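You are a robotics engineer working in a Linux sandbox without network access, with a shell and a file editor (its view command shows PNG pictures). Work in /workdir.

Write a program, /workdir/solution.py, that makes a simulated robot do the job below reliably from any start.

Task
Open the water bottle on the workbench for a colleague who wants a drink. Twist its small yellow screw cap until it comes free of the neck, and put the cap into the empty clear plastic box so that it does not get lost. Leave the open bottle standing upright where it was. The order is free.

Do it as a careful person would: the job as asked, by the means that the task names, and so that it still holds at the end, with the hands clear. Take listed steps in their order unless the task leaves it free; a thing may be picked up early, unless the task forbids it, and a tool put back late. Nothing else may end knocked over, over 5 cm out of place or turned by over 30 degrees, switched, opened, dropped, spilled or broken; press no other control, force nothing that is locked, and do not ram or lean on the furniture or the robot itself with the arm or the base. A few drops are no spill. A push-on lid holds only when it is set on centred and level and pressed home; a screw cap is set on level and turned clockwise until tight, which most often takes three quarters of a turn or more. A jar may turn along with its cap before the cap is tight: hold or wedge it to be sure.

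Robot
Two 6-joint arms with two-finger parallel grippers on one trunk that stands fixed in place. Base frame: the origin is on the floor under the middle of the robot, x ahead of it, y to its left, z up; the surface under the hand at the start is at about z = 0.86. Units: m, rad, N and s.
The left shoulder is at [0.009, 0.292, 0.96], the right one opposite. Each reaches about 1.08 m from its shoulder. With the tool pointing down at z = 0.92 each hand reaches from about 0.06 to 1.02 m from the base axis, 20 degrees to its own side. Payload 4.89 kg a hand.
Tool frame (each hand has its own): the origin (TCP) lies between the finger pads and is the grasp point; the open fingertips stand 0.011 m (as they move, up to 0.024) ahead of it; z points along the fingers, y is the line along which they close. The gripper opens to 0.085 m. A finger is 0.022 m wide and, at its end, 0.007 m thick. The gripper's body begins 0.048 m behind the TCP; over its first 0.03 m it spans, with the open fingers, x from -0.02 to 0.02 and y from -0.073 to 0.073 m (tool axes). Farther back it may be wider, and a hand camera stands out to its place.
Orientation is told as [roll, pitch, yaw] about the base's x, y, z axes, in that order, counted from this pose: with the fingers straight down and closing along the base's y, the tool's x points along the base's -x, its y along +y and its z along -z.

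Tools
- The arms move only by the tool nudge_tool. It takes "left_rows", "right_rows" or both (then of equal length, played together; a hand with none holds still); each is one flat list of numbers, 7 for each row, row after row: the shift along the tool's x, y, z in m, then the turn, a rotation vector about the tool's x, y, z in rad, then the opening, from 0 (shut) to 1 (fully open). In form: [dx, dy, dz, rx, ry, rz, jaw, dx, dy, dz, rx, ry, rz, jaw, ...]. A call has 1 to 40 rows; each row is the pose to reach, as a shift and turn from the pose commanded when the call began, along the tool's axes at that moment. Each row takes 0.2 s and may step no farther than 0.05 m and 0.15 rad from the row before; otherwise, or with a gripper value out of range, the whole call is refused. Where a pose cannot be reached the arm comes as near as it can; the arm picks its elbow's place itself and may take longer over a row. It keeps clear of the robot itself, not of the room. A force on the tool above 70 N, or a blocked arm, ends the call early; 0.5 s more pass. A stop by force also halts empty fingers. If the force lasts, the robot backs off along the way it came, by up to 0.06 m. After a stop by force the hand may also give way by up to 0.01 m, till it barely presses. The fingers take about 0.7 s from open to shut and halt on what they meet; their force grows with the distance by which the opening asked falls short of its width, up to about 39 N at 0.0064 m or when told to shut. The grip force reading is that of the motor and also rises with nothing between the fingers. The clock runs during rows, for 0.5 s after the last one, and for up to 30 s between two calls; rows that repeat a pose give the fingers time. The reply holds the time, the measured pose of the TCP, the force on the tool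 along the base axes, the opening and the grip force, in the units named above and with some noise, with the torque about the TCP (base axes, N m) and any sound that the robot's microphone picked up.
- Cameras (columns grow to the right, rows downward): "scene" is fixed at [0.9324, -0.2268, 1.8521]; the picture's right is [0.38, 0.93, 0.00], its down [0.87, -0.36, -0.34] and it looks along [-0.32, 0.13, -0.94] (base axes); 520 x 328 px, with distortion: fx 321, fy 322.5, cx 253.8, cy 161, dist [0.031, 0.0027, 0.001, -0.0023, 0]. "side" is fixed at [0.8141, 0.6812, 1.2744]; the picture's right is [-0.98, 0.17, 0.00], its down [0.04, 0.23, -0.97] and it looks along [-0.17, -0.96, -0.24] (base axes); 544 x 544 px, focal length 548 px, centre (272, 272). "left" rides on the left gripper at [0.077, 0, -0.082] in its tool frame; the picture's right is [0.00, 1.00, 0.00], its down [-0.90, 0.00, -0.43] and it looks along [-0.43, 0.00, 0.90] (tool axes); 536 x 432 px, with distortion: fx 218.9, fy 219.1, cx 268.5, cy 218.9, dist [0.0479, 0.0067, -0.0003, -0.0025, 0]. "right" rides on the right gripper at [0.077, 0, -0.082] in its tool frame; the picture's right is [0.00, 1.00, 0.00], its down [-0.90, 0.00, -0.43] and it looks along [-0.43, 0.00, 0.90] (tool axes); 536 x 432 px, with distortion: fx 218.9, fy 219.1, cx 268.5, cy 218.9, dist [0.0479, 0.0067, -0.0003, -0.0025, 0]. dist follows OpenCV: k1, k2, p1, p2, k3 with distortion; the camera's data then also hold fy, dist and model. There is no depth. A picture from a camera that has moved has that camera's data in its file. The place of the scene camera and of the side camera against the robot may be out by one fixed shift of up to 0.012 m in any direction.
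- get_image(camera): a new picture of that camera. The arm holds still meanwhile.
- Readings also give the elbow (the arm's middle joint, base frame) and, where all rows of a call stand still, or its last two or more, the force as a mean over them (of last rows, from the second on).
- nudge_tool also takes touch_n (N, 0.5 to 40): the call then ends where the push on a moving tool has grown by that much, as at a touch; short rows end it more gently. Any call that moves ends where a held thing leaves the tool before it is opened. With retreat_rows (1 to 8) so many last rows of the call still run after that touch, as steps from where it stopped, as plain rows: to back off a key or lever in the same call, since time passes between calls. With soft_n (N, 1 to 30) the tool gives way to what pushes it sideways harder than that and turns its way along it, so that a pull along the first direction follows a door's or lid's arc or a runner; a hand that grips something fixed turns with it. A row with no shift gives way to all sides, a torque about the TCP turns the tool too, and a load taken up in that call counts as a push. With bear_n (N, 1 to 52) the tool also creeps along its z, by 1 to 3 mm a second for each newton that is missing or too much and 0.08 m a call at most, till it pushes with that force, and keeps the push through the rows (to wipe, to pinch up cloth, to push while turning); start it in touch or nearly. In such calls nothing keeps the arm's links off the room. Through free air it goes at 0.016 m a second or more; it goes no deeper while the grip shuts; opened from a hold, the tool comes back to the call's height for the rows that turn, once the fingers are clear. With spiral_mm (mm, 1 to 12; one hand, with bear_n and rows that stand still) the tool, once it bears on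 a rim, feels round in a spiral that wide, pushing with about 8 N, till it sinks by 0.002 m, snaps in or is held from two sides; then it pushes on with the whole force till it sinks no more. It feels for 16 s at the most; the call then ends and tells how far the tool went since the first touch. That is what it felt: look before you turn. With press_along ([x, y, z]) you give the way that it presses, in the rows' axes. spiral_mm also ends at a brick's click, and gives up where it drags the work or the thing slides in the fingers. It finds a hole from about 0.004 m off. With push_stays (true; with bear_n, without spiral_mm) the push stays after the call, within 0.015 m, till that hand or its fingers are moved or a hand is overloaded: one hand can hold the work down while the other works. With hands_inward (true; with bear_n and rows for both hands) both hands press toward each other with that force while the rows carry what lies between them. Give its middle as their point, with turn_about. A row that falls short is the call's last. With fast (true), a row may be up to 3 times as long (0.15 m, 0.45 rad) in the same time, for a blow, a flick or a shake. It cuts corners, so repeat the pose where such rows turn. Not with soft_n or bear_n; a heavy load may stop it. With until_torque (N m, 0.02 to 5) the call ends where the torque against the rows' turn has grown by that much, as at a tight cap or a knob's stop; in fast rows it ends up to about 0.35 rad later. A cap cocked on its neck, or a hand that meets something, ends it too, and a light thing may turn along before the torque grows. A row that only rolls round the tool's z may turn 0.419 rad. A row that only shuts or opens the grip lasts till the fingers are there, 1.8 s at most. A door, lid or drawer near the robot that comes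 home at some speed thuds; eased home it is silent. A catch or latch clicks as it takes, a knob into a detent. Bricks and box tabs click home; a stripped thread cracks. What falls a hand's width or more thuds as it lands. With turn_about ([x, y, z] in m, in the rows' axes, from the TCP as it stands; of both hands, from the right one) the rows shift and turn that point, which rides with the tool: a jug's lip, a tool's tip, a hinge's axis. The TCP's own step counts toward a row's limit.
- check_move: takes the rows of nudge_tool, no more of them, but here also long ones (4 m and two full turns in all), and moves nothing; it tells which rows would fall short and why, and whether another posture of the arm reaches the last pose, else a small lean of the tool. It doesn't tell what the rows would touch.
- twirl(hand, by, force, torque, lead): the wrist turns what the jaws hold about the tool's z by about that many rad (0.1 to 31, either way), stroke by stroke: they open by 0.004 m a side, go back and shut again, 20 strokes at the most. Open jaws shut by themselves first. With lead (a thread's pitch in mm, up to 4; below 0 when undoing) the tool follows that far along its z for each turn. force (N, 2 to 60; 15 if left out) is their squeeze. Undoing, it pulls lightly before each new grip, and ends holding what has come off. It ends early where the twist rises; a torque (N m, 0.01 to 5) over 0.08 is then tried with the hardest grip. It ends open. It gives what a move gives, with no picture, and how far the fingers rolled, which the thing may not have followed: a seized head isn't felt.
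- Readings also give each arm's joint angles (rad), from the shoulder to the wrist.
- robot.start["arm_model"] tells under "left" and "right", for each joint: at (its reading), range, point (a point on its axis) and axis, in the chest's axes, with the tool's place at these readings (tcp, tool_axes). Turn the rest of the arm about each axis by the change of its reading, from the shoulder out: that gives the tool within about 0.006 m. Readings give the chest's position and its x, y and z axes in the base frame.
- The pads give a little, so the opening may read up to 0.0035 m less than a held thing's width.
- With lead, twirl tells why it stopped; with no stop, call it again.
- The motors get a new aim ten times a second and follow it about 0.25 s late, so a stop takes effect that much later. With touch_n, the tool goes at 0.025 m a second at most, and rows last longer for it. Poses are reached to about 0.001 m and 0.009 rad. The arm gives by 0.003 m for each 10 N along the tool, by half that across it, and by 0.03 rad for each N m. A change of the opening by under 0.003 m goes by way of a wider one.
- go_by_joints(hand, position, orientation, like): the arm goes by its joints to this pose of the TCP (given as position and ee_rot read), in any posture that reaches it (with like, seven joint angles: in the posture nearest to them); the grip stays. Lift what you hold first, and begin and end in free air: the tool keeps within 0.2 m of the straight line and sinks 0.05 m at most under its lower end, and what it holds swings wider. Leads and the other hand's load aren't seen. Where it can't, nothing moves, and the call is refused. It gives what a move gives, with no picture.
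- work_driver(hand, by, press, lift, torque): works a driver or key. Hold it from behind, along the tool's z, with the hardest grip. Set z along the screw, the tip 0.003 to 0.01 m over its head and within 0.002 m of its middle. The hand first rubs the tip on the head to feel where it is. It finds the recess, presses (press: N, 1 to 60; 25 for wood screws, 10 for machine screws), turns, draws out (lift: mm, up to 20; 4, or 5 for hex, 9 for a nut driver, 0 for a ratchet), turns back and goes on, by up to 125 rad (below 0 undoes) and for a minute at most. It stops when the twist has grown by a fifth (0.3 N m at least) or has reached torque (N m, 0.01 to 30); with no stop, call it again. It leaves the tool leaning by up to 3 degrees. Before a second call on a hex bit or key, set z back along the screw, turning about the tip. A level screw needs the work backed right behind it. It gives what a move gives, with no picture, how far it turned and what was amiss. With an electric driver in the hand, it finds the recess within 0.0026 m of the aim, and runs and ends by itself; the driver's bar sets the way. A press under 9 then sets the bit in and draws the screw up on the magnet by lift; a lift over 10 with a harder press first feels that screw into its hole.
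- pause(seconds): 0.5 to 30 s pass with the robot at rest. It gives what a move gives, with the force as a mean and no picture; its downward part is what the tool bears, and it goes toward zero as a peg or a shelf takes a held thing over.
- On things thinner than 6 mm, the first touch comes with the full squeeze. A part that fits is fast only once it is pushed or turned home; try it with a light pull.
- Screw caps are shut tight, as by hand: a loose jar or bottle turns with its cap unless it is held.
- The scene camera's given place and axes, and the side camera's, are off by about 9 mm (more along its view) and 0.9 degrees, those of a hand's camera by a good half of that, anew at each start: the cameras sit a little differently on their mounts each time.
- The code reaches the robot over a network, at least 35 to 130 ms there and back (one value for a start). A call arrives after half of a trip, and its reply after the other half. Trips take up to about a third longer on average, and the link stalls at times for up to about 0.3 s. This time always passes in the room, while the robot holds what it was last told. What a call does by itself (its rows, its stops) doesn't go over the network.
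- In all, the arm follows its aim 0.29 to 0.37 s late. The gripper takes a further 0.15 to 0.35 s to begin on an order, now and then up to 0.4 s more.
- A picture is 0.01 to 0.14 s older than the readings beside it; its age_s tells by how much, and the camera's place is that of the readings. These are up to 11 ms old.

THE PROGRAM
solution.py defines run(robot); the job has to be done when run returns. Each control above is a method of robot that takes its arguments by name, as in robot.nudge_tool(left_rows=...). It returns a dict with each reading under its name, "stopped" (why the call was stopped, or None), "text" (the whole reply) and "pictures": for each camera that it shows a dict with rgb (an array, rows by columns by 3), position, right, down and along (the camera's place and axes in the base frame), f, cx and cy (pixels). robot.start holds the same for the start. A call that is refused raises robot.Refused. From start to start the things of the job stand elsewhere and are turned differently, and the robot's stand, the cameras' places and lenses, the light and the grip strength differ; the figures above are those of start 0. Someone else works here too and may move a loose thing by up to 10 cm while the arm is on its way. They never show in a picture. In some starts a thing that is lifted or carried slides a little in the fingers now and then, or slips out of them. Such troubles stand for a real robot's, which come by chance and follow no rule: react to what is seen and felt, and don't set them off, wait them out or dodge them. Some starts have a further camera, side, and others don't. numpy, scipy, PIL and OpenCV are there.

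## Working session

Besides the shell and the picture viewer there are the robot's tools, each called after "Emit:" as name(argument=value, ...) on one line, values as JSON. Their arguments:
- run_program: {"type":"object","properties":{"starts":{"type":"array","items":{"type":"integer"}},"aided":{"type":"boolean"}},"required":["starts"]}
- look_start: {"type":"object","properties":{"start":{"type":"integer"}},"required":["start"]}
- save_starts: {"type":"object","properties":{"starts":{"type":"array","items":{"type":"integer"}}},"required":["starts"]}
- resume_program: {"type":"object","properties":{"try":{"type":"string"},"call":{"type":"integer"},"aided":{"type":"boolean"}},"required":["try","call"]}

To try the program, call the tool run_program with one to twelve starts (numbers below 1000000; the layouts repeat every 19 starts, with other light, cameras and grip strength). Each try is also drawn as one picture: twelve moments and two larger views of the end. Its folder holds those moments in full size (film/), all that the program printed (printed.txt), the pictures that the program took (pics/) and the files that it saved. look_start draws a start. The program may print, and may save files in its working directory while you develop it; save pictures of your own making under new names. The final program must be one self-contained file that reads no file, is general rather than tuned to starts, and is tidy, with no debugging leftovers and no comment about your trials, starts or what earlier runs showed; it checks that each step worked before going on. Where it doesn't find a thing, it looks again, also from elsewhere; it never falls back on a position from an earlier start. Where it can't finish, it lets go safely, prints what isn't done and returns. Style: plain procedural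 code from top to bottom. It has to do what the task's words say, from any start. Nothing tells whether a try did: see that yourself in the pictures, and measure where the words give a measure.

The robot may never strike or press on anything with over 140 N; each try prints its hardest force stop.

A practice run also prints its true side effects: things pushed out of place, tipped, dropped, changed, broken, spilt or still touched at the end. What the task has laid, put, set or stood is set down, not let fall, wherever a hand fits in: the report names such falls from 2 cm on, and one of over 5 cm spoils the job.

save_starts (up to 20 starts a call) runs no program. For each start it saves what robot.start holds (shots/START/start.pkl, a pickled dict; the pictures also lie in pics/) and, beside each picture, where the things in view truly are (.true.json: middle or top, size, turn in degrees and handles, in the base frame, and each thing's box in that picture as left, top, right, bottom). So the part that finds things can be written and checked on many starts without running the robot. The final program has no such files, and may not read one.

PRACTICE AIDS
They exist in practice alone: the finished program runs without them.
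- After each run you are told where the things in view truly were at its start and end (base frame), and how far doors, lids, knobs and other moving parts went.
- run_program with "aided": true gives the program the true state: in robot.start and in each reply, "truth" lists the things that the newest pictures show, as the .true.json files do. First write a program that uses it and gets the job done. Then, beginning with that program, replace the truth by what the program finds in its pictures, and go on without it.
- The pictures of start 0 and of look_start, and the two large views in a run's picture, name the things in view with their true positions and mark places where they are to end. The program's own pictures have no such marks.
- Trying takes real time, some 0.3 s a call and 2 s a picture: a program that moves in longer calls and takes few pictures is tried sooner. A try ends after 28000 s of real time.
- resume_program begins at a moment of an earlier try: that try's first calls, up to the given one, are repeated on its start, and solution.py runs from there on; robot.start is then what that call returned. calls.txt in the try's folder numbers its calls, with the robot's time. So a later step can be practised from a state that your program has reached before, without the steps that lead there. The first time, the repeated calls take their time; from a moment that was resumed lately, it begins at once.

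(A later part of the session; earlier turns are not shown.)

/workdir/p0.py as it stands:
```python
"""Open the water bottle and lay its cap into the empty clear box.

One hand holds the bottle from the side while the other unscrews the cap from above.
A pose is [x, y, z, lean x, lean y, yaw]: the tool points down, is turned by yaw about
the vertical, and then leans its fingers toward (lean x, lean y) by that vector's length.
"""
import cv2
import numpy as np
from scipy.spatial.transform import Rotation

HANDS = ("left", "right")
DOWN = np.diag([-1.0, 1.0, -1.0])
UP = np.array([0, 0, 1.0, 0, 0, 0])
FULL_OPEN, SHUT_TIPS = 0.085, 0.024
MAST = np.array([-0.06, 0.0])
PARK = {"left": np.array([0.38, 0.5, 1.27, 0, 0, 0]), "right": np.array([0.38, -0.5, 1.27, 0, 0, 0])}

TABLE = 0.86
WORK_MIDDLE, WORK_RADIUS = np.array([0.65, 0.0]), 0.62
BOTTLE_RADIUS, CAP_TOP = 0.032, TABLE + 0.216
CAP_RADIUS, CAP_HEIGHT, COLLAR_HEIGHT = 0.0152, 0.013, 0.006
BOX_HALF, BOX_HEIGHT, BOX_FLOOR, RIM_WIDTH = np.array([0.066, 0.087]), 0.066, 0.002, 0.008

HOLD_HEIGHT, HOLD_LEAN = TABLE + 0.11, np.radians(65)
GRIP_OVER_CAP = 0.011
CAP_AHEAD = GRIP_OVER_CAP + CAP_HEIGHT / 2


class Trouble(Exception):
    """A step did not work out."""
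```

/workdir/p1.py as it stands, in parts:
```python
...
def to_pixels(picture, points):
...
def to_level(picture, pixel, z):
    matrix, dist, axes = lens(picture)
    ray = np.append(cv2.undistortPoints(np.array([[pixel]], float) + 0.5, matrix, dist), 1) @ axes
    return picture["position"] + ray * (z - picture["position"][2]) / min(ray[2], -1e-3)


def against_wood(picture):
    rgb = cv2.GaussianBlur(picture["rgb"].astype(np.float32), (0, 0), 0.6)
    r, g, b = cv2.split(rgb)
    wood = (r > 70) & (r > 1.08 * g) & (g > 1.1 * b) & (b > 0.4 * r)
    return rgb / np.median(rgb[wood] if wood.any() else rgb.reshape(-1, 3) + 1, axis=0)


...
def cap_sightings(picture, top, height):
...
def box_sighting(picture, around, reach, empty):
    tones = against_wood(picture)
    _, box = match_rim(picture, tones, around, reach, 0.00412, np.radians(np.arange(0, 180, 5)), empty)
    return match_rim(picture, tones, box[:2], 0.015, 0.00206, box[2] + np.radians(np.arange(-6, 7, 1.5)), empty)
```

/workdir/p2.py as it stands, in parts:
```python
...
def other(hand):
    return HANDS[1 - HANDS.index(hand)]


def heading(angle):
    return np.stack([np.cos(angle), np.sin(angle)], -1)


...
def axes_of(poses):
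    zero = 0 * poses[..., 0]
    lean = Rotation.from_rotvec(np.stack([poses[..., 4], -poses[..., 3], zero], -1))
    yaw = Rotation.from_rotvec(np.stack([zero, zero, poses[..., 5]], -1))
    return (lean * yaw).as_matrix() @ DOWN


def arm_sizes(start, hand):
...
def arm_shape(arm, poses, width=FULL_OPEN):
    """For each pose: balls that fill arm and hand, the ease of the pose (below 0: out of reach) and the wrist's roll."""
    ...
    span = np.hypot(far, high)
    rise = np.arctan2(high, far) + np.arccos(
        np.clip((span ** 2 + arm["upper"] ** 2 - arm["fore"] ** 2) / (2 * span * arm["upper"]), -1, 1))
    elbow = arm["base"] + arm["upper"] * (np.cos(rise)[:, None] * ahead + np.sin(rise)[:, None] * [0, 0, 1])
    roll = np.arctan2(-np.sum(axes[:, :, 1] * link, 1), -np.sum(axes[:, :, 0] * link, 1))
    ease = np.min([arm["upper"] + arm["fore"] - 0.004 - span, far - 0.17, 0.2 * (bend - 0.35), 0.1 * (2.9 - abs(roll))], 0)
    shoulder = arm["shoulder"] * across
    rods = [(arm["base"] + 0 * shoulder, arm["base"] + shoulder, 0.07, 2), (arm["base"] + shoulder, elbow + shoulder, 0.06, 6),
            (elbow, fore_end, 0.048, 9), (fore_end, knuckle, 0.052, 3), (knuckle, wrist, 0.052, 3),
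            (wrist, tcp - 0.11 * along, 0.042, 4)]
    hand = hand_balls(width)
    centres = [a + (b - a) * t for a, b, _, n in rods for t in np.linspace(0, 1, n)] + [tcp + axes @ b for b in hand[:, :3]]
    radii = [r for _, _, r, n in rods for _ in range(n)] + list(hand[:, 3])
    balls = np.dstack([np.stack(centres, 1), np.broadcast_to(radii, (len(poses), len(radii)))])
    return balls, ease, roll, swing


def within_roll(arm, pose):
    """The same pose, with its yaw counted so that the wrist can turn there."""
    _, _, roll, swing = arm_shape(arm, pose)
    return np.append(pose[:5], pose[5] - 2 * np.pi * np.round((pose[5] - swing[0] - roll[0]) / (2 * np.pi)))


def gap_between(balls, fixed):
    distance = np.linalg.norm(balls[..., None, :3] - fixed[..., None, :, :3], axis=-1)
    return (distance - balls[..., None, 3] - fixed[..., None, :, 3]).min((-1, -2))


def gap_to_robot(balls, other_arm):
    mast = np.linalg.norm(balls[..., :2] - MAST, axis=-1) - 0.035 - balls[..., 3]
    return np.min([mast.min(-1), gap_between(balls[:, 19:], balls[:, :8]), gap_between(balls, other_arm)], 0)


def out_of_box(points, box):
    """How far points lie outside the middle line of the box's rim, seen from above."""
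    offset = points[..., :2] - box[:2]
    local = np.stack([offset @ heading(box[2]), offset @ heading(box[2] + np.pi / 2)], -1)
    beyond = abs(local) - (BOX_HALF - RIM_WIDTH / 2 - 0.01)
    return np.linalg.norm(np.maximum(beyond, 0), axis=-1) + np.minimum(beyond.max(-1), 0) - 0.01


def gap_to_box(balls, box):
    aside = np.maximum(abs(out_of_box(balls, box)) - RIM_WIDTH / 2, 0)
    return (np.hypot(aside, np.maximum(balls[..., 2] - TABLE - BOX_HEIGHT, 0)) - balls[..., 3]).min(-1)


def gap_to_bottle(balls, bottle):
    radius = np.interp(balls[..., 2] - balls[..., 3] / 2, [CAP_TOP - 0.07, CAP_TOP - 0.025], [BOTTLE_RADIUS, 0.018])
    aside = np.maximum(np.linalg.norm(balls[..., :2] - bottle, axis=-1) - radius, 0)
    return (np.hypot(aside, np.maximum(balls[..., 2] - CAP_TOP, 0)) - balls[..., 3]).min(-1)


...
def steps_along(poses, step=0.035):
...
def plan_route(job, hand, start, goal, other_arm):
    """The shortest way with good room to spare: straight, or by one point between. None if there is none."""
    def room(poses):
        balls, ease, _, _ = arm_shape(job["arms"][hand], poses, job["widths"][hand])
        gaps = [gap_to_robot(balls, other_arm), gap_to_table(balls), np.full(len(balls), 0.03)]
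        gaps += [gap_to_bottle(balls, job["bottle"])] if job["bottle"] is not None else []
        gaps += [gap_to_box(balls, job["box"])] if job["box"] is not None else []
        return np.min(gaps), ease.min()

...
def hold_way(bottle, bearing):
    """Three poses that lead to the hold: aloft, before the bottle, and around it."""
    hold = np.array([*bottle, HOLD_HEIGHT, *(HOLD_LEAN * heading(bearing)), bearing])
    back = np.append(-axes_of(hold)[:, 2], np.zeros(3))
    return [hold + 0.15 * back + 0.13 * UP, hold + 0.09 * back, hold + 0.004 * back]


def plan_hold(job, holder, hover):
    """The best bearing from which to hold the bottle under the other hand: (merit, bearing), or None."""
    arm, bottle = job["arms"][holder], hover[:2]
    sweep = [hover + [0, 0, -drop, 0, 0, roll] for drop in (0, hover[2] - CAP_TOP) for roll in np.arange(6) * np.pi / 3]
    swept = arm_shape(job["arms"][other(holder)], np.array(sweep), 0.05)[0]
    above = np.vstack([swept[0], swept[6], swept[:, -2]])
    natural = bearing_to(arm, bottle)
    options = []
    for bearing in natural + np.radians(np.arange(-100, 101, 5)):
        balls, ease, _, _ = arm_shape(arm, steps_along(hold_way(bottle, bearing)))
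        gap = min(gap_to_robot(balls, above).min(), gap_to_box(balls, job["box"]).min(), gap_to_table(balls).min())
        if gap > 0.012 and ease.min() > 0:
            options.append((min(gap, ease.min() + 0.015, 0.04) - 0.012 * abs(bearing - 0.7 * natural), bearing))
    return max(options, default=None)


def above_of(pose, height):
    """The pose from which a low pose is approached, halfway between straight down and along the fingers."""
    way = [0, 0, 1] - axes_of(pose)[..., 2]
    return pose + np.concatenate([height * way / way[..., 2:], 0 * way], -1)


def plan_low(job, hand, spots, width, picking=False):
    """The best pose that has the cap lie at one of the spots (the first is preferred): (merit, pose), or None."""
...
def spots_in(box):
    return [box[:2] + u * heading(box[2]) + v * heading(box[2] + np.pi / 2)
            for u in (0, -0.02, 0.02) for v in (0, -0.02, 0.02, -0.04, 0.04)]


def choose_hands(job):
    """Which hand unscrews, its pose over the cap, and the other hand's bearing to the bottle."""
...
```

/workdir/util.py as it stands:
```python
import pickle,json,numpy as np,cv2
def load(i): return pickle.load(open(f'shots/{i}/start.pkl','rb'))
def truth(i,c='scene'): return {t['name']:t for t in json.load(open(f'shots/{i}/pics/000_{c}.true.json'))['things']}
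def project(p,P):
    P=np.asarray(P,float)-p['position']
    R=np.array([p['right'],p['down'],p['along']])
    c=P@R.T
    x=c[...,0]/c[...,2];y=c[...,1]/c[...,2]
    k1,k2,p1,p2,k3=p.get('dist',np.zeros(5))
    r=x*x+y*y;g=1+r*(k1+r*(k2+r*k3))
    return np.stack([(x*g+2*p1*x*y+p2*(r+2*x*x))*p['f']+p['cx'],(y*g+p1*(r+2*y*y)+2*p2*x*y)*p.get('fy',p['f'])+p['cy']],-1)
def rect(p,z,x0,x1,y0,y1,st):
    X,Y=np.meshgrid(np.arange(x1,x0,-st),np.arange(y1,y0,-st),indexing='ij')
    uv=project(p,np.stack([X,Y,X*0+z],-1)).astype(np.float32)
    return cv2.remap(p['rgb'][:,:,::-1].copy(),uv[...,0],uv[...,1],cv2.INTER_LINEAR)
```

```bash
cd /workdir; python3 - <<'E'
s=open('p2.py').read()
s=s.replace('''            (elbow, fore_end, 0.048, 9), (fore_end, knuckle, 0.052, 3), (knuckle, wrist, 0.052, 3),
            (wrist, tcp - 0.11 * along, 0.042, 4)]''','''            (elbow, fore_end, 0.046, 11), (fore_end - 0.2 * shoulder, knuckle, 0.044, 5),
            (knuckle - 0.025 * link, wrist, 0.044, 4), (wrist - 0.025 * along, tcp - 0.11 * along, 0.042, 5)]''')
s=s.replace("gap_between(balls[:, 19:], balls[:, :8])","gap_between(balls[:, 24:], balls[:, :8])")
s=s.replace('''    sweep = [hover + [0, 0, -drop, 0, 0, roll] for drop in (0, hover[2] - CAP_TOP) for roll in np.arange(6) * np.pi / 3]
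    swept = arm_shape(job["arms"][other(holder)], np.array(sweep), 0.05)[0]
    above = np.vstack([swept[0], swept[6], swept[:, -2]])
''','''    sweep = [[*bottle, z, 0, 0, yaw] for z in (hover[2], CAP_TOP + GRIP_OVER_CAP) for yaw in np.arange(12) * np.pi / 6]
    swept = arm_shape(job["arms"][other(holder)], np.array(sweep))[0]
    above = np.vstack([swept[0, :-16], swept[12, :-16], swept[:, -2]])
''')
open('p2.py','w').write(s)
E
cat p0.py p1.py p2.py > lib.py; python3 tplan.py
cat > t17.py <<'E'
from util import load,truth
from lib import *
np.set_printoptions(precision=3,suppress=True,linewidth=200)
for i,h in ((17,'right'),(17,'left'),(0,'right'),(18,'left')):
  s=load(i);t=truth(i);arm=arm_sizes(s,h)
  bottle=np.array(t['lid']['centre'][:2]);box=np.array(t['plastic box']['centre'][:2]+[np.radians(t['plastic box']['yaw'])])
  print(i,h)
  for drop in (0,0.012):
   for lean in np.radians(np.arange(15,56,5)):
    z = TABLE + BOX_FLOOR + CAP_HEIGHT / 2 * np.cos(lean) + CAP_RADIUS * np.sin(lean)+drop
    poses=np.array([[*spot,z,*(lean*heading(d)),y] for spot in spots_in(box) for d in np.radians(np.arange(-80,101,10)) for y in np.radians(np.arange(-180,180,15))])
    poses[:,:3]-=CAP_AHEAD*axes_of(poses)[:,:,2]
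    poses=poses[(arm_shape(arm,poses)[1]>0)&(arm_shape(arm,above_of(poses,0.1))[1]>0)]
    if not len(poses): continue
    g=np.min([[gap_to_box(b,box),gap_to_bottle(b,bottle)] for b in [arm_shape(arm,above_of(poses,hh),0.044)[0] for hh in (0,0.03,0.06)]],0)
    k=np.minimum(g[0]+0.012,g[1]).argmax()
    print('  ',drop,round(np.degrees(lean)),g[:,k],poses[k],axes_of(poses[k])[2,1])
E
python3 t17.py
```

```text
0 right hover 1.116 bearing -27 merit 0.032 route 1 low 0.002 lean 35 roll -0.4 off 0.012 gapbox 0.003 gapbottle 0.015 route 2 t 1.0 1.9
1 left hover 1.136 bearing 28 merit 0.032 route 1 low 0.021 lean 10 roll 1.2 off 0.003 gapbox 0.014 gapbottle 0.078 route 2 t 1.0 1.4
2 left hover 1.136 bearing -5 merit 0.027 route 2 low 0.028 lean 0 roll 0.0 off 0.000 gapbox 0.021 gapbottle 0.157 route 2 t 0.2 0.3
3 left hover 1.136 bearing 25 merit 0.029 route None low 0.024 lean 5 roll -0.7 off 0.021 gapbox 0.017 gapbottle 0.156 route 1 t 1.1 2.2
4 right hover 1.136 bearing -32 merit 0.032 route 2 low 0.028 lean 0 roll 0.4 off 0.000 gapbox 0.019 gapbottle 0.118 route 2 t 0.6 0.7
5 left hover 1.136 bearing 18 merit 0.031 route 2 low 0.019 lean 20 roll -1.0 off 0.017 gapbox 0.017 gapbottle 0.238 route 2 t 1.2 1.8
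6 right hover 1.136 bearing -31 merit 0.033 route 2 low 0.027 lean 0 roll 0.7 off 0.000 gapbox 0.023 gapbottle 0.088 route 2 t 0.2 0.3
7 right hover 1.136 bearing -26 merit 0.032 route 2 low 0.026 lean 5 roll -0.6 off 0.002 gapbox 0.016 gapbottle 0.230 route 1 t 1.1 1.3
8 right hover 1.136 bearing -33 merit 0.031 route 2 low 0.028 lean 0 roll 0.2 off 0.000 gapbox 0.019 gapbottle 0.097 route 2 t 0.7 0.9
9 left hover 1.136 bearing 32 merit 0.032 route 2 low 0.028 lean 0 roll 0.1 off 0.000 gapbox 0.021 gapbottle 0.042 route 2 t 0.2 0.3
10 right hover 1.136 bearing -27 merit 0.032 route 2 low 0.026 lean 5 roll 0.1 off 0.002 gapbox 0.017 gapbottle 0.187 route 2 t 1.1 1.4
11 right hover 1.136 bearing -32 merit 0.032 route 2 low 0.028 lean 0 roll 0.2 off 0.000 gapbox 0.017 gapbottle 0.088 route 2 t 0.7 0.8
12 left hover 1.136 bearing 28 merit 0.032 route 2 low 0.027 lean 0 roll -1.0 off 0.000 gapbox 0.020 gapbottle 0.099 route 2 t 0.2 0.3
13 right hover 1.136 bearing -33 merit 0.032 route 2 low 0.025 lean 5 roll 1.0 off 0.002 gapbox 0.019 gapbottle 0.032 route 2 t 0.4 0.7
14 right hover 1.136 bearing -33 merit 0.032 route 2 low 0.026 lean 5 roll -0.6 off 0.002 gapbox 0.017 gapbottle 0.036 route 2 t 0.4 0.7
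15 right hover 1.136 bearing -30 merit 0.033 route 2 low 0.024 lean 5 roll 0.7 off 0.021 gapbox 0.017 gapbottle 0.135 route 2 t 0.7 0.9
16 right hover 1.136 bearing -32 merit 0.032 route 2 low 0.028 lean 0 roll -0.1 off 0.000 gapbox 0.019 gapbottle 0.122 route 2 t 0.2 0.3
17 right hover 1.136 bearing -28 merit 0.033 route 1  t 0.8 1.7
18 left hover 1.136 bearing 33 merit 0.031 route 2 low 0.014 lean 25 roll 0.1 off 0.018 gapbox 0.012 gapbottle 0.028 route 2 t 1.3 1.9
(array([1.188]), array([-0.188]))
17 right
   0 15 [-0.008  0.001] [ 0.925 -0.005  0.889  0.246  0.09  -3.142] -0.08852132690137683
   0 20 [-0.005  0.004] [ 0.944  0.014  0.89   0.328  0.119 -0.524] 0.26200263022938497
   0 25 [-0.008  0.002] [ 0.962  0.013  0.89   0.41   0.149 -3.142] -0.14454395845259893
   0 30 [-0.005  0.013] [ 0.984 -0.032  0.89   0.262  0.453  1.571] -0.25
   0 35 [-0.002  0.007] [ 0.966 -0.013  0.89   0.209  0.574  1.571] -0.19617469496901102
   0 40 [-0.004  0.016] [ 1.003 -0.014  0.89   0.349  0.605 -1.833] 0.16636567534280206
   0 45 [-0.     0.026] [0.967 0.004 0.89  0.136 0.773 1.571] -0.12278780396897276
   0 50 [-0.007  0.033] [ 0.967  0.003  0.889  0.152  0.859 -1.571] 0.13302222155948928
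   0 55 [-0.009  0.074] [ 0.949 -0.038  0.888  0.     0.96   0.   ] 0.8191520442889918
   0.012 15 [-0.012  0.   ] [ 0.924 -0.024  0.901  0.258  0.045  0.524] -0.08852132690137685
   0.012 20 [0.002 0.002] [ 0.943 -0.005  0.902  0.344  0.061  2.618] -0.21984631039295421
   0.012 25 [-0.003  0.004] [ 0.962  0.013  0.902  0.41   0.149 -1.571] 0.3971312619671029
   0.012 30 [-0.007  0.004] [ 0.946 -0.032  0.902  0.179  0.492 -1.833] 0.04357787137382915
   0.012 35 [0.002 0.02 ] [ 0.947 -0.014  0.902  0.106  0.602 -1.833] -0.049990480332730236
   0.012 40 [0.002 0.026] [ 0.985 -0.015  0.902  0.239  0.656 -1.571] 0.21984631039295432
   0.012 45 [0.007 0.028] [0.967 0.004 0.902 0.136 0.773 1.571] -0.12278780396897276
   0.012 50 [0.004 0.014] [1.003 0.004 0.901 0.436 0.756 1.571] -0.3830222215594891
   0.012 55 [-0.004  0.019] [ 1.002  0.003  0.9    0.48   0.831 -1.309] 0.5792279653395693
17 left
   0 15 [-0.011  0.13 ] [ 0.926  0.02   0.889  0.201 -0.168 -0.785] 0.02255756611314985
   0 20 [0.001 0.105] [ 0.943 -0.003  0.89   0.344 -0.061 -0.524] 0.11697777844051101
   0 25 [0.006 0.134] [ 0.963 -0.019  0.89   0.334 -0.28   2.356] -0.03683360850073497
   0 30 [0.008 0.143] [ 0.982 -0.019  0.89   0.401 -0.337 -2.094] 0.49240387650610395
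   0 35 [0.014 0.106] [ 0.999 -0.021  0.89   0.574 -0.209 -2.094] 0.5648625214636236
   0 40 [0.012 0.157] [ 1.    -0.017  0.89   0.535 -0.449 -1.833] 0.5825634160695854
   0 45 [0.006 0.136] [ 0.998 -0.019  0.89   0.68  -0.393 -2.094] 0.7071067811865476
   0 50 [0.003 0.14 ] [ 0.997 -0.018  0.889  0.756 -0.436 -2.094] 0.7660444431189779
   0 55 [-0.005  0.138] [ 0.996 -0.018  0.888  0.831 -0.48  -2.094] 0.8191520442889918
   0.012 15 [-0.012  0.127] [ 0.925  0.019  0.901  0.227 -0.131  2.356] -0.06698729810778074
   0.012 20 [0.005 0.132] [ 0.944  0.     0.902  0.267 -0.224 -0.785] 0.02980901962620923
   0.012 25 [0.01  0.125] [ 0.962 -0.001  0.902  0.41  -0.149  2.356] -0.17860619515673043
   0.012 30 [0.015 0.173] [ 0.983  0.002  0.902  0.337 -0.401 -1.309] 0.21130913087034972
   0.012 35 [0.015 0.107] [ 0.999 -0.021  0.902  0.574 -0.209 -2.094] 0.5648625214636236
   0.012 40 [0.016 0.106] [ 0.998 -0.021  0.902  0.656 -0.239 -2.094] 0.6330222215594891
   0.012 45 [0.013 0.164] [ 0.999 -0.017  0.902  0.602 -0.505 -1.833] 0.6408563820557885
   0.012 50 [0.007 0.167] [ 0.998 -0.016  0.901  0.668 -0.561 -1.571] 0.5868240888334653
   0.012 55 [0.001 0.138] [ 0.996 -0.018  0.9    0.831 -0.48  -2.094] 0.8191520442889918
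0 right
   0 15 [-0.001  0.012] [ 0.891 -0.056  0.889  0.131  0.227 -2.094] 8.326672684688674e-17
   0 20 [0.002 0.015] [ 0.89  -0.009  0.89   0.328  0.119  2.88 ] -0.1961746949690112
   0 25 [0.004 0.019] [ 0.906 -0.02   0.89   0.41   0.149 -3.142] -0.14454395845259893
   0 30 [0.005 0.015] [ 0.915 -0.004  0.89   0.453  0.262  0.   ] 0.24999999999999994
   0 35 [0.005 0.015] [ 0.92  -0.027  0.89   0.611  0.     0.   ] 0.0
   0 40 [0.008 0.019] [ 0.923  0.012  0.89   0.605  0.349 -0.524] 0.5566703992264193
   0 45 [0.007 0.021] [ 0.94   0.001  0.89   0.68   0.393 -1.047] 0.7071067811865477
   0 50 [0.003 0.03 ] [ 0.939  0.001  0.889  0.756  0.436 -1.047] 0.766044443118978
   0 55 [-0.006  0.033] [ 0.938  0.     0.888  0.831  0.48  -1.047] 0.8191520442889918
   0.012 15 [0.003 0.016] [ 0.89  -0.055  0.901  0.168  0.201 -1.833] 0.10938165494661506
   0.012 20 [0.006 0.018] [ 0.899 -0.039  0.902  0.224  0.267 -2.618] -0.11697777844051103
   0.012 25 [0.009 0.021] [ 0.907 -0.022  0.902  0.334  0.28   0.262] 0.17860619515673032
   0.012 30 [0.007 0.023] [ 0.904 -0.017  0.902  0.524  0.     2.88 ] -0.12940952255126048
   0.012 35 [0.009 0.025] [ 0.904 -0.012  0.902  0.529 -0.305 -0.524] -5.551115123125783e-17
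   0.012 40 [0.012 0.023] [ 0.922 -0.02   0.902  0.535 -0.449 -0.785] 0.05602263155122217
   0.012 45 [0.009 0.03 ] [ 0.922  0.011  0.902  0.68   0.393 -0.524] 0.6123724356957945
   0.012 50 [0.006 0.025] [ 0.938  0.003  0.901  0.82   0.298 -0.785] 0.6942720440148842
   0.012 55 [0.002 0.035] [ 0.938  0.     0.9    0.831  0.48  -1.047] 0.8191520442889918
18 left
   0 15 [-0.001  0.021] [0.961 0.11  0.889 0.262 0.    0.   ] 0.0
   0 20 [0.007 0.022] [ 0.964  0.074  0.89   0.267 -0.224  0.   ] -0.2198463103929542
   0 25 [0.013 0.028] [ 0.981  0.074  0.89   0.41  -0.149  0.   ] -0.144543958452599
   0 30 [0.016 0.025] [0.998 0.092 0.89  0.524 0.    0.   ] 0.0
   0 35 [0.013 0.038] [0.997 0.092 0.89  0.611 0.    0.   ] 0.0
   0 40 [0.01  0.022] [ 1.001  0.06   0.89   0.535 -0.449  0.262] -0.5265407845183631
   0 45 [0.004 0.016] [ 1.002  0.062  0.89   0.505 -0.602  0.   ] -0.5416752204197018
   0 50 [-0.002  0.017] [ 1.001  0.063  0.889  0.561 -0.668  0.   ] -0.5868240888334652
   0 55 [-0.006  0.007] [ 1.003  0.065  0.888  0.48  -0.831  0.524] -0.8191520442889919
   0.012 15 [0.004 0.026] [ 0.961  0.11   0.901  0.258 -0.045  0.   ] -0.04494345552754777
   0.012 20 [0.009 0.024] [ 0.964  0.074  0.902  0.267 -0.224  0.   ] -0.2198463103929542
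   0.012 25 [0.018 0.036] [0.98  0.091 0.902 0.436 0.    0.   ] 0.0
   0.012 30 [0.016 0.047] [ 0.981  0.075  0.902  0.453 -0.262  0.   ] -0.24999999999999994
   0.012 35 [0.019 0.042] [0.997 0.092 0.902 0.611 0.    0.   ] 0.0
   0.012 40 [0.014 0.032] [0.995 0.108 0.902 0.656 0.239 0.262] 0.056022631551222085
   0.012 45 [0.012 0.031] [ 1.     0.06   0.902  0.602 -0.505  0.262] -0.5792279653395692
   0.012 50 [0.006 0.031] [ 0.983  0.063  0.901  0.436 -0.756 -0.262] -0.5416752204197018
   0.012 55 [-0.001  0.019] [ 1.001  0.063  0.9    0.617 -0.735 -0.262] -0.4698463103929543
```

```bash
cd /workdir; python3 - <<'E'
s=open('p2.py').read()
s=s.replace('''poses, job["widths"][hand])''','''poses, job["now"][hand + "_opening"])''')
s=s.replace('''    return max(options, default=None)
''','''    for merit, bearing in sorted(options, reverse=True):
        if plan_route(job, holder, PARK[holder], within_roll(arm, hold_way(bottle, bearing)[0]), swept[0]):
            return merit, bearing
    return None
''')
open('p2.py','w').write(s)
E
cat > p3.py <<'E'


# ---------------------------------------------------------------- moving

def measured(job, hand):
    now = job["now"]
    return np.array(now[hand + "_position"]), Rotation.from_euler("xyz", now[hand + "_ee_rot"]).as_matrix() @ DOWN


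def pose_of(job, hand):
    position, axes = measured(job, hand)
    flat = np.hypot(axes[0, 2], axes[1, 2])
    pose = np.array([*position, *(axes[:2, 2] / max(flat, 1e-9) * np.arctan2(flat, -axes[2, 2])), 0])
    rest = axes_of(pose).T @ axes
    pose[5] = np.arctan2(rest[0, 1], rest[0, 0])
    return within_roll(job["arms"][hand], pose)


def move(job, hand, goals, step=0.035, **guards):
    """Move straight from goal to goal. Returns why the move ended early, or None."""
    poses = [pose_of(job, hand)] + [within_roll(job["arms"][hand], goal) for goal in goals]
    way = np.vstack([steps_along(poses, step), poses[-1]])
    for part in np.array_split(way, int(np.ceil(len(way) / 40))):
        position, axes = measured(job, hand)
        rows = np.column_stack([(part[:, :3] - position) @ axes, Rotation.from_matrix(axes.T @ axes_of(part)).as_rotvec(),
                                np.full(len(part), job["jaws"][hand] / FULL_OPEN)])
        job["now"] = job["robot"].nudge_tool(**{hand + "_rows": rows.ravel().tolist()}, **guards)
        if job["now"]["stopped"]:
            return job["now"]["stopped"]
    return None


def go(job, hand, goals, step=0.035):
    """Move through free air and check the arrival. Returns False if the hand lost what it carried."""
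    carrying = holds_cap(job, hand)
    for remaining in (goals, goals[-1:]):
        stopped = move(job, hand, remaining, step)
        if carrying and not holds_cap(job, hand):
            return False
        off = np.linalg.norm(measured(job, hand)[0] - goals[-1][:3])
        if off < 0.002 or off > 0.02:
            break
    if off > 0.008:
        raise Trouble(f"the {hand} hand did not get where it should ({stopped})")
    return True


def travel(job, hand, goal):
    """Go to the goal by a planned route; the other hand is parked first if it is in the way."""
    for may_park in (True, False):
        other_arm = arm_shape(job["arms"][other(hand)], pose_of(job, other(hand)))[0][0]
        start, goal = pose_of(job, hand), within_roll(job["arms"][hand], goal)
        if np.allclose(start, goal, atol=0.008):
            return True
        route = plan_route(job, hand, start, goal, other_arm)
        if route:
            return go(job, hand, route)
        if may_park and job["holder"] is None and not np.allclose(goal[:3], PARK[hand][:3]):
            travel(job, other(hand), PARK[other(hand)])
    raise Trouble(f"there is no free way for the {hand} hand")


def set_jaw(job, hand, width):
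    job["jaws"][hand] = width
    job["now"] = job["robot"].nudge_tool(**{hand + "_rows": [0, 0, 0, 0, 0, 0, width / FULL_OPEN]})
    return job["now"][hand + "_opening"]


def holds_cap(job, hand):
    return job["jaws"][hand] == 0 and 0.008 < job["now"][hand + "_opening"] < 0.04


# ---------------------------------------------------------------- looking

def look(job, camera):
    picture = job["robot"].get_image(camera=camera)["pictures"][camera]
    if camera in HANDS:
        return {**picture, "position": picture["position"] + measured(job, camera)[1] @ job["camera shift"][camera]}
    return picture


def views(job):
    """Pictures of the bench: first as things stand, then with the arms aside, then from over the bench."""
    for camera in ("scene", *HANDS):
        yield look(job, camera)
    for hand in HANDS:
        travel(job, hand, PARK[hand])
    yield look(job, "scene")
    for hand, side in zip(HANDS, (1, -1)):
        for x, z, lean, yaw in ((0.5, 1.3, 0, 0), (0.72, 1.25, 0.3, 0), (0.72, 1.25, 0.3, 1.6), (0.72, 1.25, 0.3, -1.6)):
            travel(job, hand, np.array([x, 0.1 * side, z, lean, 0, yaw * side]))
            yield look(job, hand)
        travel(job, hand, PARK[hand])


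def find_bottle(job):
    for picture in views(job):
        for score, place in cap_sightings(picture, CAP_TOP, CAP_HEIGHT + COLLAR_HEIGHT):
            if score > 0.7:
                job["bottle"] = place
                return
    raise Trouble("the bottle was not found")


def find_box(job):
    for picture in views(job):
        score, box = box_sighting(picture, WORK_MIDDLE, WORK_RADIUS, True)
        if score > 0.6:
            job["box"] = box
            return
    raise Trouble("the empty box was not found")


def box_moved(job, picture, least):
    """Take over the box's place if the picture shows it farther off than least. None: it does not show the box."""
    score, box = box_sighting(picture, job["box"][:2], 0.15, False)
    if score < 0.55:
        return None
    moved = np.linalg.norm(box[:2] - job["box"][:2]) > least or abs(np.sin(box[2] - job["box"][2])) > 0.1
    if moved:
        job["box"] = box
    return bool(moved)


def see_cap_on_bottle(job, hand):
    picture = look(job, hand)
    for score, place in cap_sightings(picture, CAP_TOP, CAP_HEIGHT + COLLAR_HEIGHT):
        if score > 0.6 and np.linalg.norm(place - job["bottle"]) < 0.15:
            return place
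    return None


def gauge_cap(job, hand, hover):
    """Look at the cap with the wrist rolled four ways. The camera's mounting error turns with the wrist and the cap
    does not, which gives both. Returns whether the looks agree."""
    rows, places = [], []
    for roll in (2.3, 0.8, -0.8, -2.3):
        go(job, hand, [np.array([*job["bottle"], *hover[2:5], hover[5] + roll])])
        place = see_cap_on_bottle(job, hand)
        if place is not None:
            rows.append(np.hstack([np.eye(2), -measured(job, hand)[1][:2, :2]]))
            places.append(place)
    for left_out in range(-1, len(rows)):
        used = [k for k in range(len(rows)) if k != left_out]
        if len(used) >= 3:
            matrix, seen = np.vstack([rows[k] for k in used]), np.hstack([places[k] for k in used])
            fit = np.linalg.lstsq(matrix, seen, rcond=None)[0]
            if abs(matrix @ fit - seen).max() < 0.0015 and np.linalg.norm(fit[2:]) < 0.02:
                job["bottle"] = fit[:2]
                job["camera shift"][hand] += [*fit[2:], 0]
                return True
    return False


def bottle_stays(job, twister):
    place = see_cap_on_bottle(job, twister)
    return place is not None and np.linalg.norm(place - job["bottle"]) < 0.004


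def loose_cap_in(job, picture, least):
    """Places at which the picture shows the cap lying on the bench or in the box. The bottle's collar does not count."""
    collar = to_level(picture, to_pixels(picture, np.array([*job["bottle"], CAP_TOP - 0.016])), TABLE)[:2]
    return [place for score, place in cap_sightings(picture, TABLE + CAP_HEIGHT, CAP_HEIGHT)
            if score > least and (picture["position"][2] < CAP_TOP or np.linalg.norm(place - collar) > 0.03)]


def bare_spots(job):
    """Places on bare wood, clear of bottle and box, the nearest to the way between the two first."""
    picture = look(job, "scene")
    r, g, b = cv2.split(against_wood(picture))
    bare = ((abs(r / (g + 0.01) - 1) < 0.12) & (abs(b / (g + 0.01) - 1.05) < 0.25) & (abs(g - 1) < 0.4)).astype(np.float32)
    steps = np.arange(-0.07, 0.071, 0.01)
    patch = np.array([[x, y, TABLE] for x in steps for y in steps])[None]
    spots = []
    for x in np.arange(0.4, 0.85, 0.03):
        for y in np.arange(-0.3, 0.31, 0.03):
            pixels = to_pixels(picture, patch + [x, y, 0])
            spot = np.array([x, y])
            if (cv2.remap(bare, pixels[..., 0], pixels[..., 1], cv2.INTER_NEAREST).mean() > 0.95
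                    and np.linalg.norm(spot - job["bottle"]) > 0.13 and out_of_box(spot, job["box"]) > 0.09):
                spots.append(spot)
    return sorted(spots, key=lambda spot: np.linalg.norm(spot - job["bottle"]) + np.linalg.norm(spot - job["box"][:2]))


# ---------------------------------------------------------------- the steps of the job

def take_hold(job, holder, bearing):
    """Close the holding hand round the bottle, checking from above on the way that the bottle is still there."""
    twister = other(holder)
    way = hold_way(job["bottle"], bearing)
    travel(job, holder, way[0])
    if box_moved(job, look(job, "scene"), 0.04) or not bottle_stays(job, twister):
        return False
    job["holder"] = holder
    go(job, holder, way[1:2], 0.02)
    if bottle_stays(job, twister):
        go(job, holder, way[2:], 0.01)
        if bottle_stays(job, twister):
            set_jaw(job, holder, 2 * BOTTLE_RADIUS + 0.006)
            if abs(set_jaw(job, holder, 0) - 2 * BOTTLE_RADIUS) < 0.009:
                return True
    leave_bottle(job)
    return False


def leave_bottle(job):
    """Open the holding hand gently and draw it back the way it came."""
    holder = job["holder"]
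    if job["jaws"][holder] == 0:
        set_jaw(job, holder, 2 * BOTTLE_RADIUS + 0.003)
        set_jaw(job, holder, FULL_OPEN)
    pose = pose_of(job, holder)
    along = axes_of(pose)[:, 2]
    hold = pose[:3] + along * (HOLD_HEIGHT - pose[2]) / along[2]
    way = hold_way(hold[:2], pose[5])
    go(job, holder, way[1:2], 0.015)
    picture = look(job, holder)
    go(job, holder, way[:1], 0.025)
    job["holder"] = None
    return picture


def hold_bottle(job):
    """Bring one hand over the cap and the other round the bottle. Returns the upper hand and its pose."""
    for _ in range(8):
        twister, hover, bearing = choose_hands(job)
        travel(job, other(twister), PARK[other(twister)])
        travel(job, twister, hover)
        place = see_cap_on_bottle(job, twister)
        if place is None:
            find_bottle(job)
            continue
        moved = np.linalg.norm(place - job["bottle"]) > 0.012
        job["bottle"] = place
        if not moved and gauge_cap(job, twister, hover) and take_hold(job, other(twister), bearing):
            return twister, hover
    raise Trouble("the bottle could not be taken hold of")


def unscrew(job, hand, hover):
    """Feel for the cap's top, take it by its rim and turn it off. Ends with the cap lifted clear of the neck."""
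    for attempt in range(5):
        if attempt or not bottle_stays(job, hand):
            gauge_cap(job, hand, hover)
        over = np.array([*job["bottle"], *hover[2:]])
        go(job, hand, [over])
        set_jaw(job, hand, 0)
        touched = move(job, hand, [over + (CAP_TOP + SHUT_TIPS - 0.01 - over[2]) * UP], 0.003, touch_n=3)
        top = measured(job, hand)[0][2] - SHUT_TIPS
        go(job, hand, [over + (top + SHUT_TIPS + 0.006 - over[2]) * UP])
        set_jaw(job, hand, 0.048)
        if touched and abs(top - CAP_TOP) < 0.012:
            blocked = move(job, hand, [over + (top + GRIP_OVER_CAP - over[2]) * UP], 0.005, touch_n=6)
            if not blocked and abs(set_jaw(job, hand, 0) - 2 * CAP_RADIUS) < 0.006:
                job["now"] = job["robot"].twirl(hand=hand, by=-13.0, force=40, torque=2.0, lead=-3.0)
                set_jaw(job, hand, 0)
                pose = pose_of(job, hand)
                caught = move(job, hand, [pose + (over[2] - pose[2]) * UP], 0.005, touch_n=8)
                if not caught or job["now"][hand + "_opening"] < 0.008:
                    return
        set_jaw(job, hand, 0.06)
        pose = pose_of(job, hand)
        go(job, hand, [pose + (over[2] - pose[2]) * UP])
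    raise Trouble("the cap does not come off")


def set_down(job, hand, pose):
    """From above the pose, lower the cap until it rests, and let go only then. Returns whether it was set down."""
    move(job, hand, [above_of(pose, -0.008)], 0.005, touch_n=4)
    rests = measured(job, hand)[0][2] - pose[2] < 0.012 and holds_cap(job, hand)
    if rests:
        set_jaw(job, hand, 0.044)
    go(job, hand, [above_of(pose, 0.1)], 0.015)
    return rests


def pick_up(job, place):
    """Pick up the cap that lies about here, with the hand that can best bring it to the box.
    Returns that hand, whether it got the cap or not, or None if no hand can get there."""
    options = []
    for hand in HANDS:
        pick, put = plan_low(job, hand, [place], 0.058, True), plan_low(job, hand, spots_in(job["box"]), 0.044)
        if pick:
            options.append((pick[0] + (put[0] if put else -0.1), hand, pick[1]))
    if not options:
        return None
    _, hand, pose = max(options, key=lambda option: option[0])
    travel(job, other(hand), PARK[other(hand)])
    set_jaw(job, hand, 0.058)
    for _ in range(4):
        travel(job, hand, above_of(pose, 0.1))
        picture = look(job, hand)
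        box_moved(job, picture, 0.004)
        seen = [p for p in loose_cap_in(job, picture, 0.55) if np.linalg.norm(p - place) < 0.13]
        pick = plan_low(job, hand, seen[:1], 0.058, True) if seen else None
        if pick is None:
            break
        settled = np.linalg.norm(seen[0] - place) < 0.006
        place, pose = seen[0], pose + [*(seen[0] - place), 0, 0, 0, 0] if settled else pick[1]
        if settled:
            go(job, hand, [above_of(pose, 0.1)])
            move(job, hand, [above_of(pose, -0.014)], 0.005, touch_n=4)
            height = measured(job, hand)[0][2] - pose[2]
            if height < 0.001:
                go(job, hand, [above_of(pose, height + 0.0055)])
                set_jaw(job, hand, 0)
            go(job, hand, [above_of(pose, 0.1)], 0.015)
            break
    return hand


def lay_aside(job, hand):
    """Set the cap down on a bare spot of the bench that both hands reach. Returns the spot, or None."""
    for spot in bare_spots(job)[:60]:
        plans = [plan_low(job, h, [spot], 0.058, True) for h in (hand, other(hand))]
        if all(plan and plan[0] > 0.02 for plan in plans):
            pose = plans[0][1]
            return spot if travel(job, hand, above_of(pose, 0.1)) and set_down(job, hand, pose) else None
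    return None


def put_in_box(job, hand):
    """Carry the cap over the box, look where the box is now, and set the cap on its floor."""
    for _ in range(5):
        put = plan_low(job, hand, spots_in(job["box"]), 0.044)
        if put is None or not travel(job, hand, above_of(put[1], 0.1)):
            return False
        moved = box_moved(job, look(job, hand), 0.004)
        if moved is None:
            find_box(job)
        elif not moved:
            return set_down(job, hand, put[1])
    return False


def find_loose_cap(job, hand, refuted):
    for camera in (hand, None):
        for picture in [look(job, camera)] if camera else views(job):
            for place in loose_cap_in(job, picture, 0.62):
                if all(np.linalg.norm(place - wrong) > 0.02 for wrong in refuted):
                    box_moved(job, picture, 0.004 if camera else 0.04)
                    return place
    raise Trouble("the cap slipped away and was not found again")


def stow_cap(job, hand):
    """Get the cap into the box: hand it over by the bench if the other hand has more room, fetch it if it slips."""
    set_in, refuted = False, []
    for _ in range(14):
        if holds_cap(job, hand):
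            box_moved(job, look(job, "scene"), 0.04)
            own, others = (plan_low(job, h, spots_in(job["box"]), 0.044) for h in (hand, other(hand)))
            cramped = others and (not own or own[0] < min(0.01, others[0] - 0.004))
            if not (cramped and lay_aside(job, hand) is not None) and holds_cap(job, hand):
                set_in = put_in_box(job, hand)
            continue
        place = find_loose_cap(job, hand, refuted)
        inside = out_of_box(place, job["box"]) < -0.01
        if inside and set_in:
            return
        picker = pick_up(job, place)
        if picker is None and inside:
            return
        hand, set_in = picker or hand, False
        if not holds_cap(job, hand):
            refuted = [*refuted, place] if picker is None else refuted
    raise Trouble("the cap could not be put into the box")


def let_go(job):
    """Leave everything at rest and the hands clear."""
    for hand in HANDS:
        if hand != job["holder"] and not holds_cap(job, hand):
            set_jaw(job, hand, 0.058)
    if job["holder"]:
        leave_bottle(job)
    for hand in HANDS:
        if holds_cap(job, hand):
            travel(job, other(hand), PARK[other(hand)])
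            lay_aside(job, hand)
    for hand in HANDS:
        travel(job, hand, PARK[hand])


def run(robot):
    job = {"robot": robot, "now": robot.start, "arms": {hand: arm_sizes(robot.start, hand) for hand in HANDS},
           "jaws": {hand: FULL_OPEN for hand in HANDS}, "camera shift": {hand: np.zeros(3) for hand in HANDS},
           "bottle": None, "box": None, "holder": None}
    left_to_do = "the bottle is not open and the cap is not in the box"
    try:
        find_bottle(job)
        find_box(job)
        twister, hover = hold_bottle(job)
        unscrew(job, twister, hover)
        left_to_do = "the cap is off but not in the box"
        leave_bottle(job)
        travel(job, other(twister), PARK[other(twister)])
        stow_cap(job, twister)
        print("Done: the bottle stands open and its cap lies in the box.")
    except (Trouble, robot.Refused) as trouble:
        print(f"Not done: {left_to_do}: {trouble}")
    try:
        let_go(job)
    except (Trouble, robot.Refused) as trouble:
        print(f"The hands could not be moved aside: {trouble}")
E
cat > dev.py <<'E'


# ---- DEV ONLY
import functools, time
np.set_printoptions(precision=4, suppress=True, linewidth=200)
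_LOG = open("log.txt", "w")
def _short(v):
    if isinstance(v, dict): return "job" if "robot" in v else "pic"
    if isinstance(v, (list, tuple)): return "[" + ", ".join(_short(x) for x in v[:4]) + "]"
    if isinstance(v, (float, np.floating)): return "%.4f" % v
    return str(v)[:110]
_J = {}
def _wrap(name, f, enter):
    @functools.wraps(f)
    def g(*a, **k):
        if a and isinstance(a[0], dict) and "robot" in a[0]: _J["job"] = a[0]
        if enter: print(">", name, _short(a[1:]), file=_LOG, flush=True)
        r = f(*a, **k)
        extra = ""
        now = _J["job"]["now"] if _J else {}
        if name in ("move", "set_jaw"):
            h = a[1]; extra = " pos %s F %s open %s" % (now[h + "_position"], now[h + "_force"], now[h + "_opening"])
        if name == "gauge_cap": extra = " bottle %s shift %s" % (a[0]["bottle"], a[0]["camera shift"][a[1]])
        if name == "unscrew": extra = ""
        print("t=%s" % now.get("t"), name, _short(a[1:2]) if name in ("move","look") else _short(a[1:3]) if name=="set_jaw" else "", k or "", "->", _short(r), extra, file=_LOG, flush=True)
        return r
    return g
for _n in "move set_jaw look cap_sightings box_sighting choose_hands gauge_cap box_moved set_down".split(): globals()[_n] = _wrap(_n, globals()[_n], False)
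for _n in "find_bottle find_box take_hold leave_bottle unscrew pick_up lay_aside put_in_box find_loose_cap let_go".split(): globals()[_n] = _wrap(_n, globals()[_n], True)
_run = run
def run(robot):
    class R:
        start = robot.start; Refused = robot.Refused
        def __getattr__(s, n):
            f = getattr(robot, n)
            def g(**k):
                r = f(**k)
                rest = [l for l in r["text"].split("\n") if not l.startswith(("left_", "right_", "chest", "t:", "taken")) and "joints allow" not in l and "force on the tool changed" not in l]
                if rest: print("   !", n, rest, [r.get(h + q) for h in HANDS for q in ("_force", "_opening")], file=_LOG, flush=True)
                return r
            return g
    _run(R())
    _LOG.flush()
E
cat > build.sh <<'E'
cd /workdir; cat p0.py p1.py p2.py p3.py > lib.py
if [ "$1" = final ]; then cp lib.py solution.py; else cat lib.py dev.py $1 > solution.py; fi
E
sh build.sh
python3 -c "
from lib import *
p=np.array([0.5,0.2,1.2,0.3,-0.2,1.0]);R=axes_of(p)
from util import load
s=load(0);job=dict(arms={h:arm_sizes(s,h) for h in HANDS},now={'left_position':p[:3],'left_ee_rot':Rotation.from_matrix(R@DOWN).as_euler('xyz')})
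print(pose_of(job,'left'))"
```

```text
[ 0.5  0.2  1.2  0.3 -0.2  1. ]
```

Emit:
run_program(starts=[6,0,3])

```text
start 6: the program ran to its end; ended at 120 s after 54 calls; force stops 0; side effects: none; picture: runs/006_start6/film.png
truly, at the start (base frame, m): water bottle middle [0.516, -0.065, 0.966], turned 104.0 degrees; lid middle [0.516, -0.065, 1.07], turned 104.0 degrees; plastic box middle [0.728, -0.147, 0.893], turned 78.0 degrees
truly, at the end (base frame, m): water bottle middle [0.516, -0.066, 0.966], turned 104.0 degrees; lid middle [0.729, -0.148, 0.87], turned -50.0 degrees; plastic box middle [0.728, -0.147, 0.893], turned 78.0 degrees
Done: the bottle stands open and its cap lies in the box.

start 0: the program ran to its end; ended at 105 s after 70 calls; force stops 0; side effects: none; picture: runs/006_start0/film.png
truly, at the start (base frame, m): water bottle middle [0.841, -0.179, 0.966], turned -14.0 degrees; lid middle [0.841, -0.179, 1.07], turned -14.0 degrees; plastic box middle [0.913, -0.017, 0.893], turned -30.0 degrees
truly, at the end (base frame, m): water bottle middle [0.841, -0.179, 0.966], turned -14.0 degrees; lid middle [0.841, -0.179, 1.07], turned -14.0 degrees; plastic box middle [0.913, -0.017, 0.893], turned -30.0 degrees
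Not done: the bottle is not open and the cap is not in the box: the bottle could not be taken hold of

start 3: the program ran to its end; ended at 128 s after 53 calls; force stops 0; side effects: none; picture: runs/006_start3/film.png
truly, at the start (base frame, m): water bottle middle [0.297, 0.002, 0.966], turned -91.0 degrees; lid middle [0.297, 0.002, 1.07], turned -91.0 degrees; plastic box middle [0.913, 0.097, 0.893], turned -53.0 degrees; notepad middle [0.6, 0.48, 0.864], turned -87.0 degrees
truly, at the end (base frame, m): water bottle middle [0.297, 0.002, 0.966], turned -92.0 degrees; lid middle [0.9, 0.114, 0.87], turned 80.0 degrees; plastic box middle [0.913, 0.097, 0.893], turned -53.0 degrees
truly, parts that move: spray trigger turns from 0 (shut) to 17 (open) degrees: -0 at the start, -0 to -0 on the way, -0 at the end
Done: the bottle stands open and its cap lies in the box.
```

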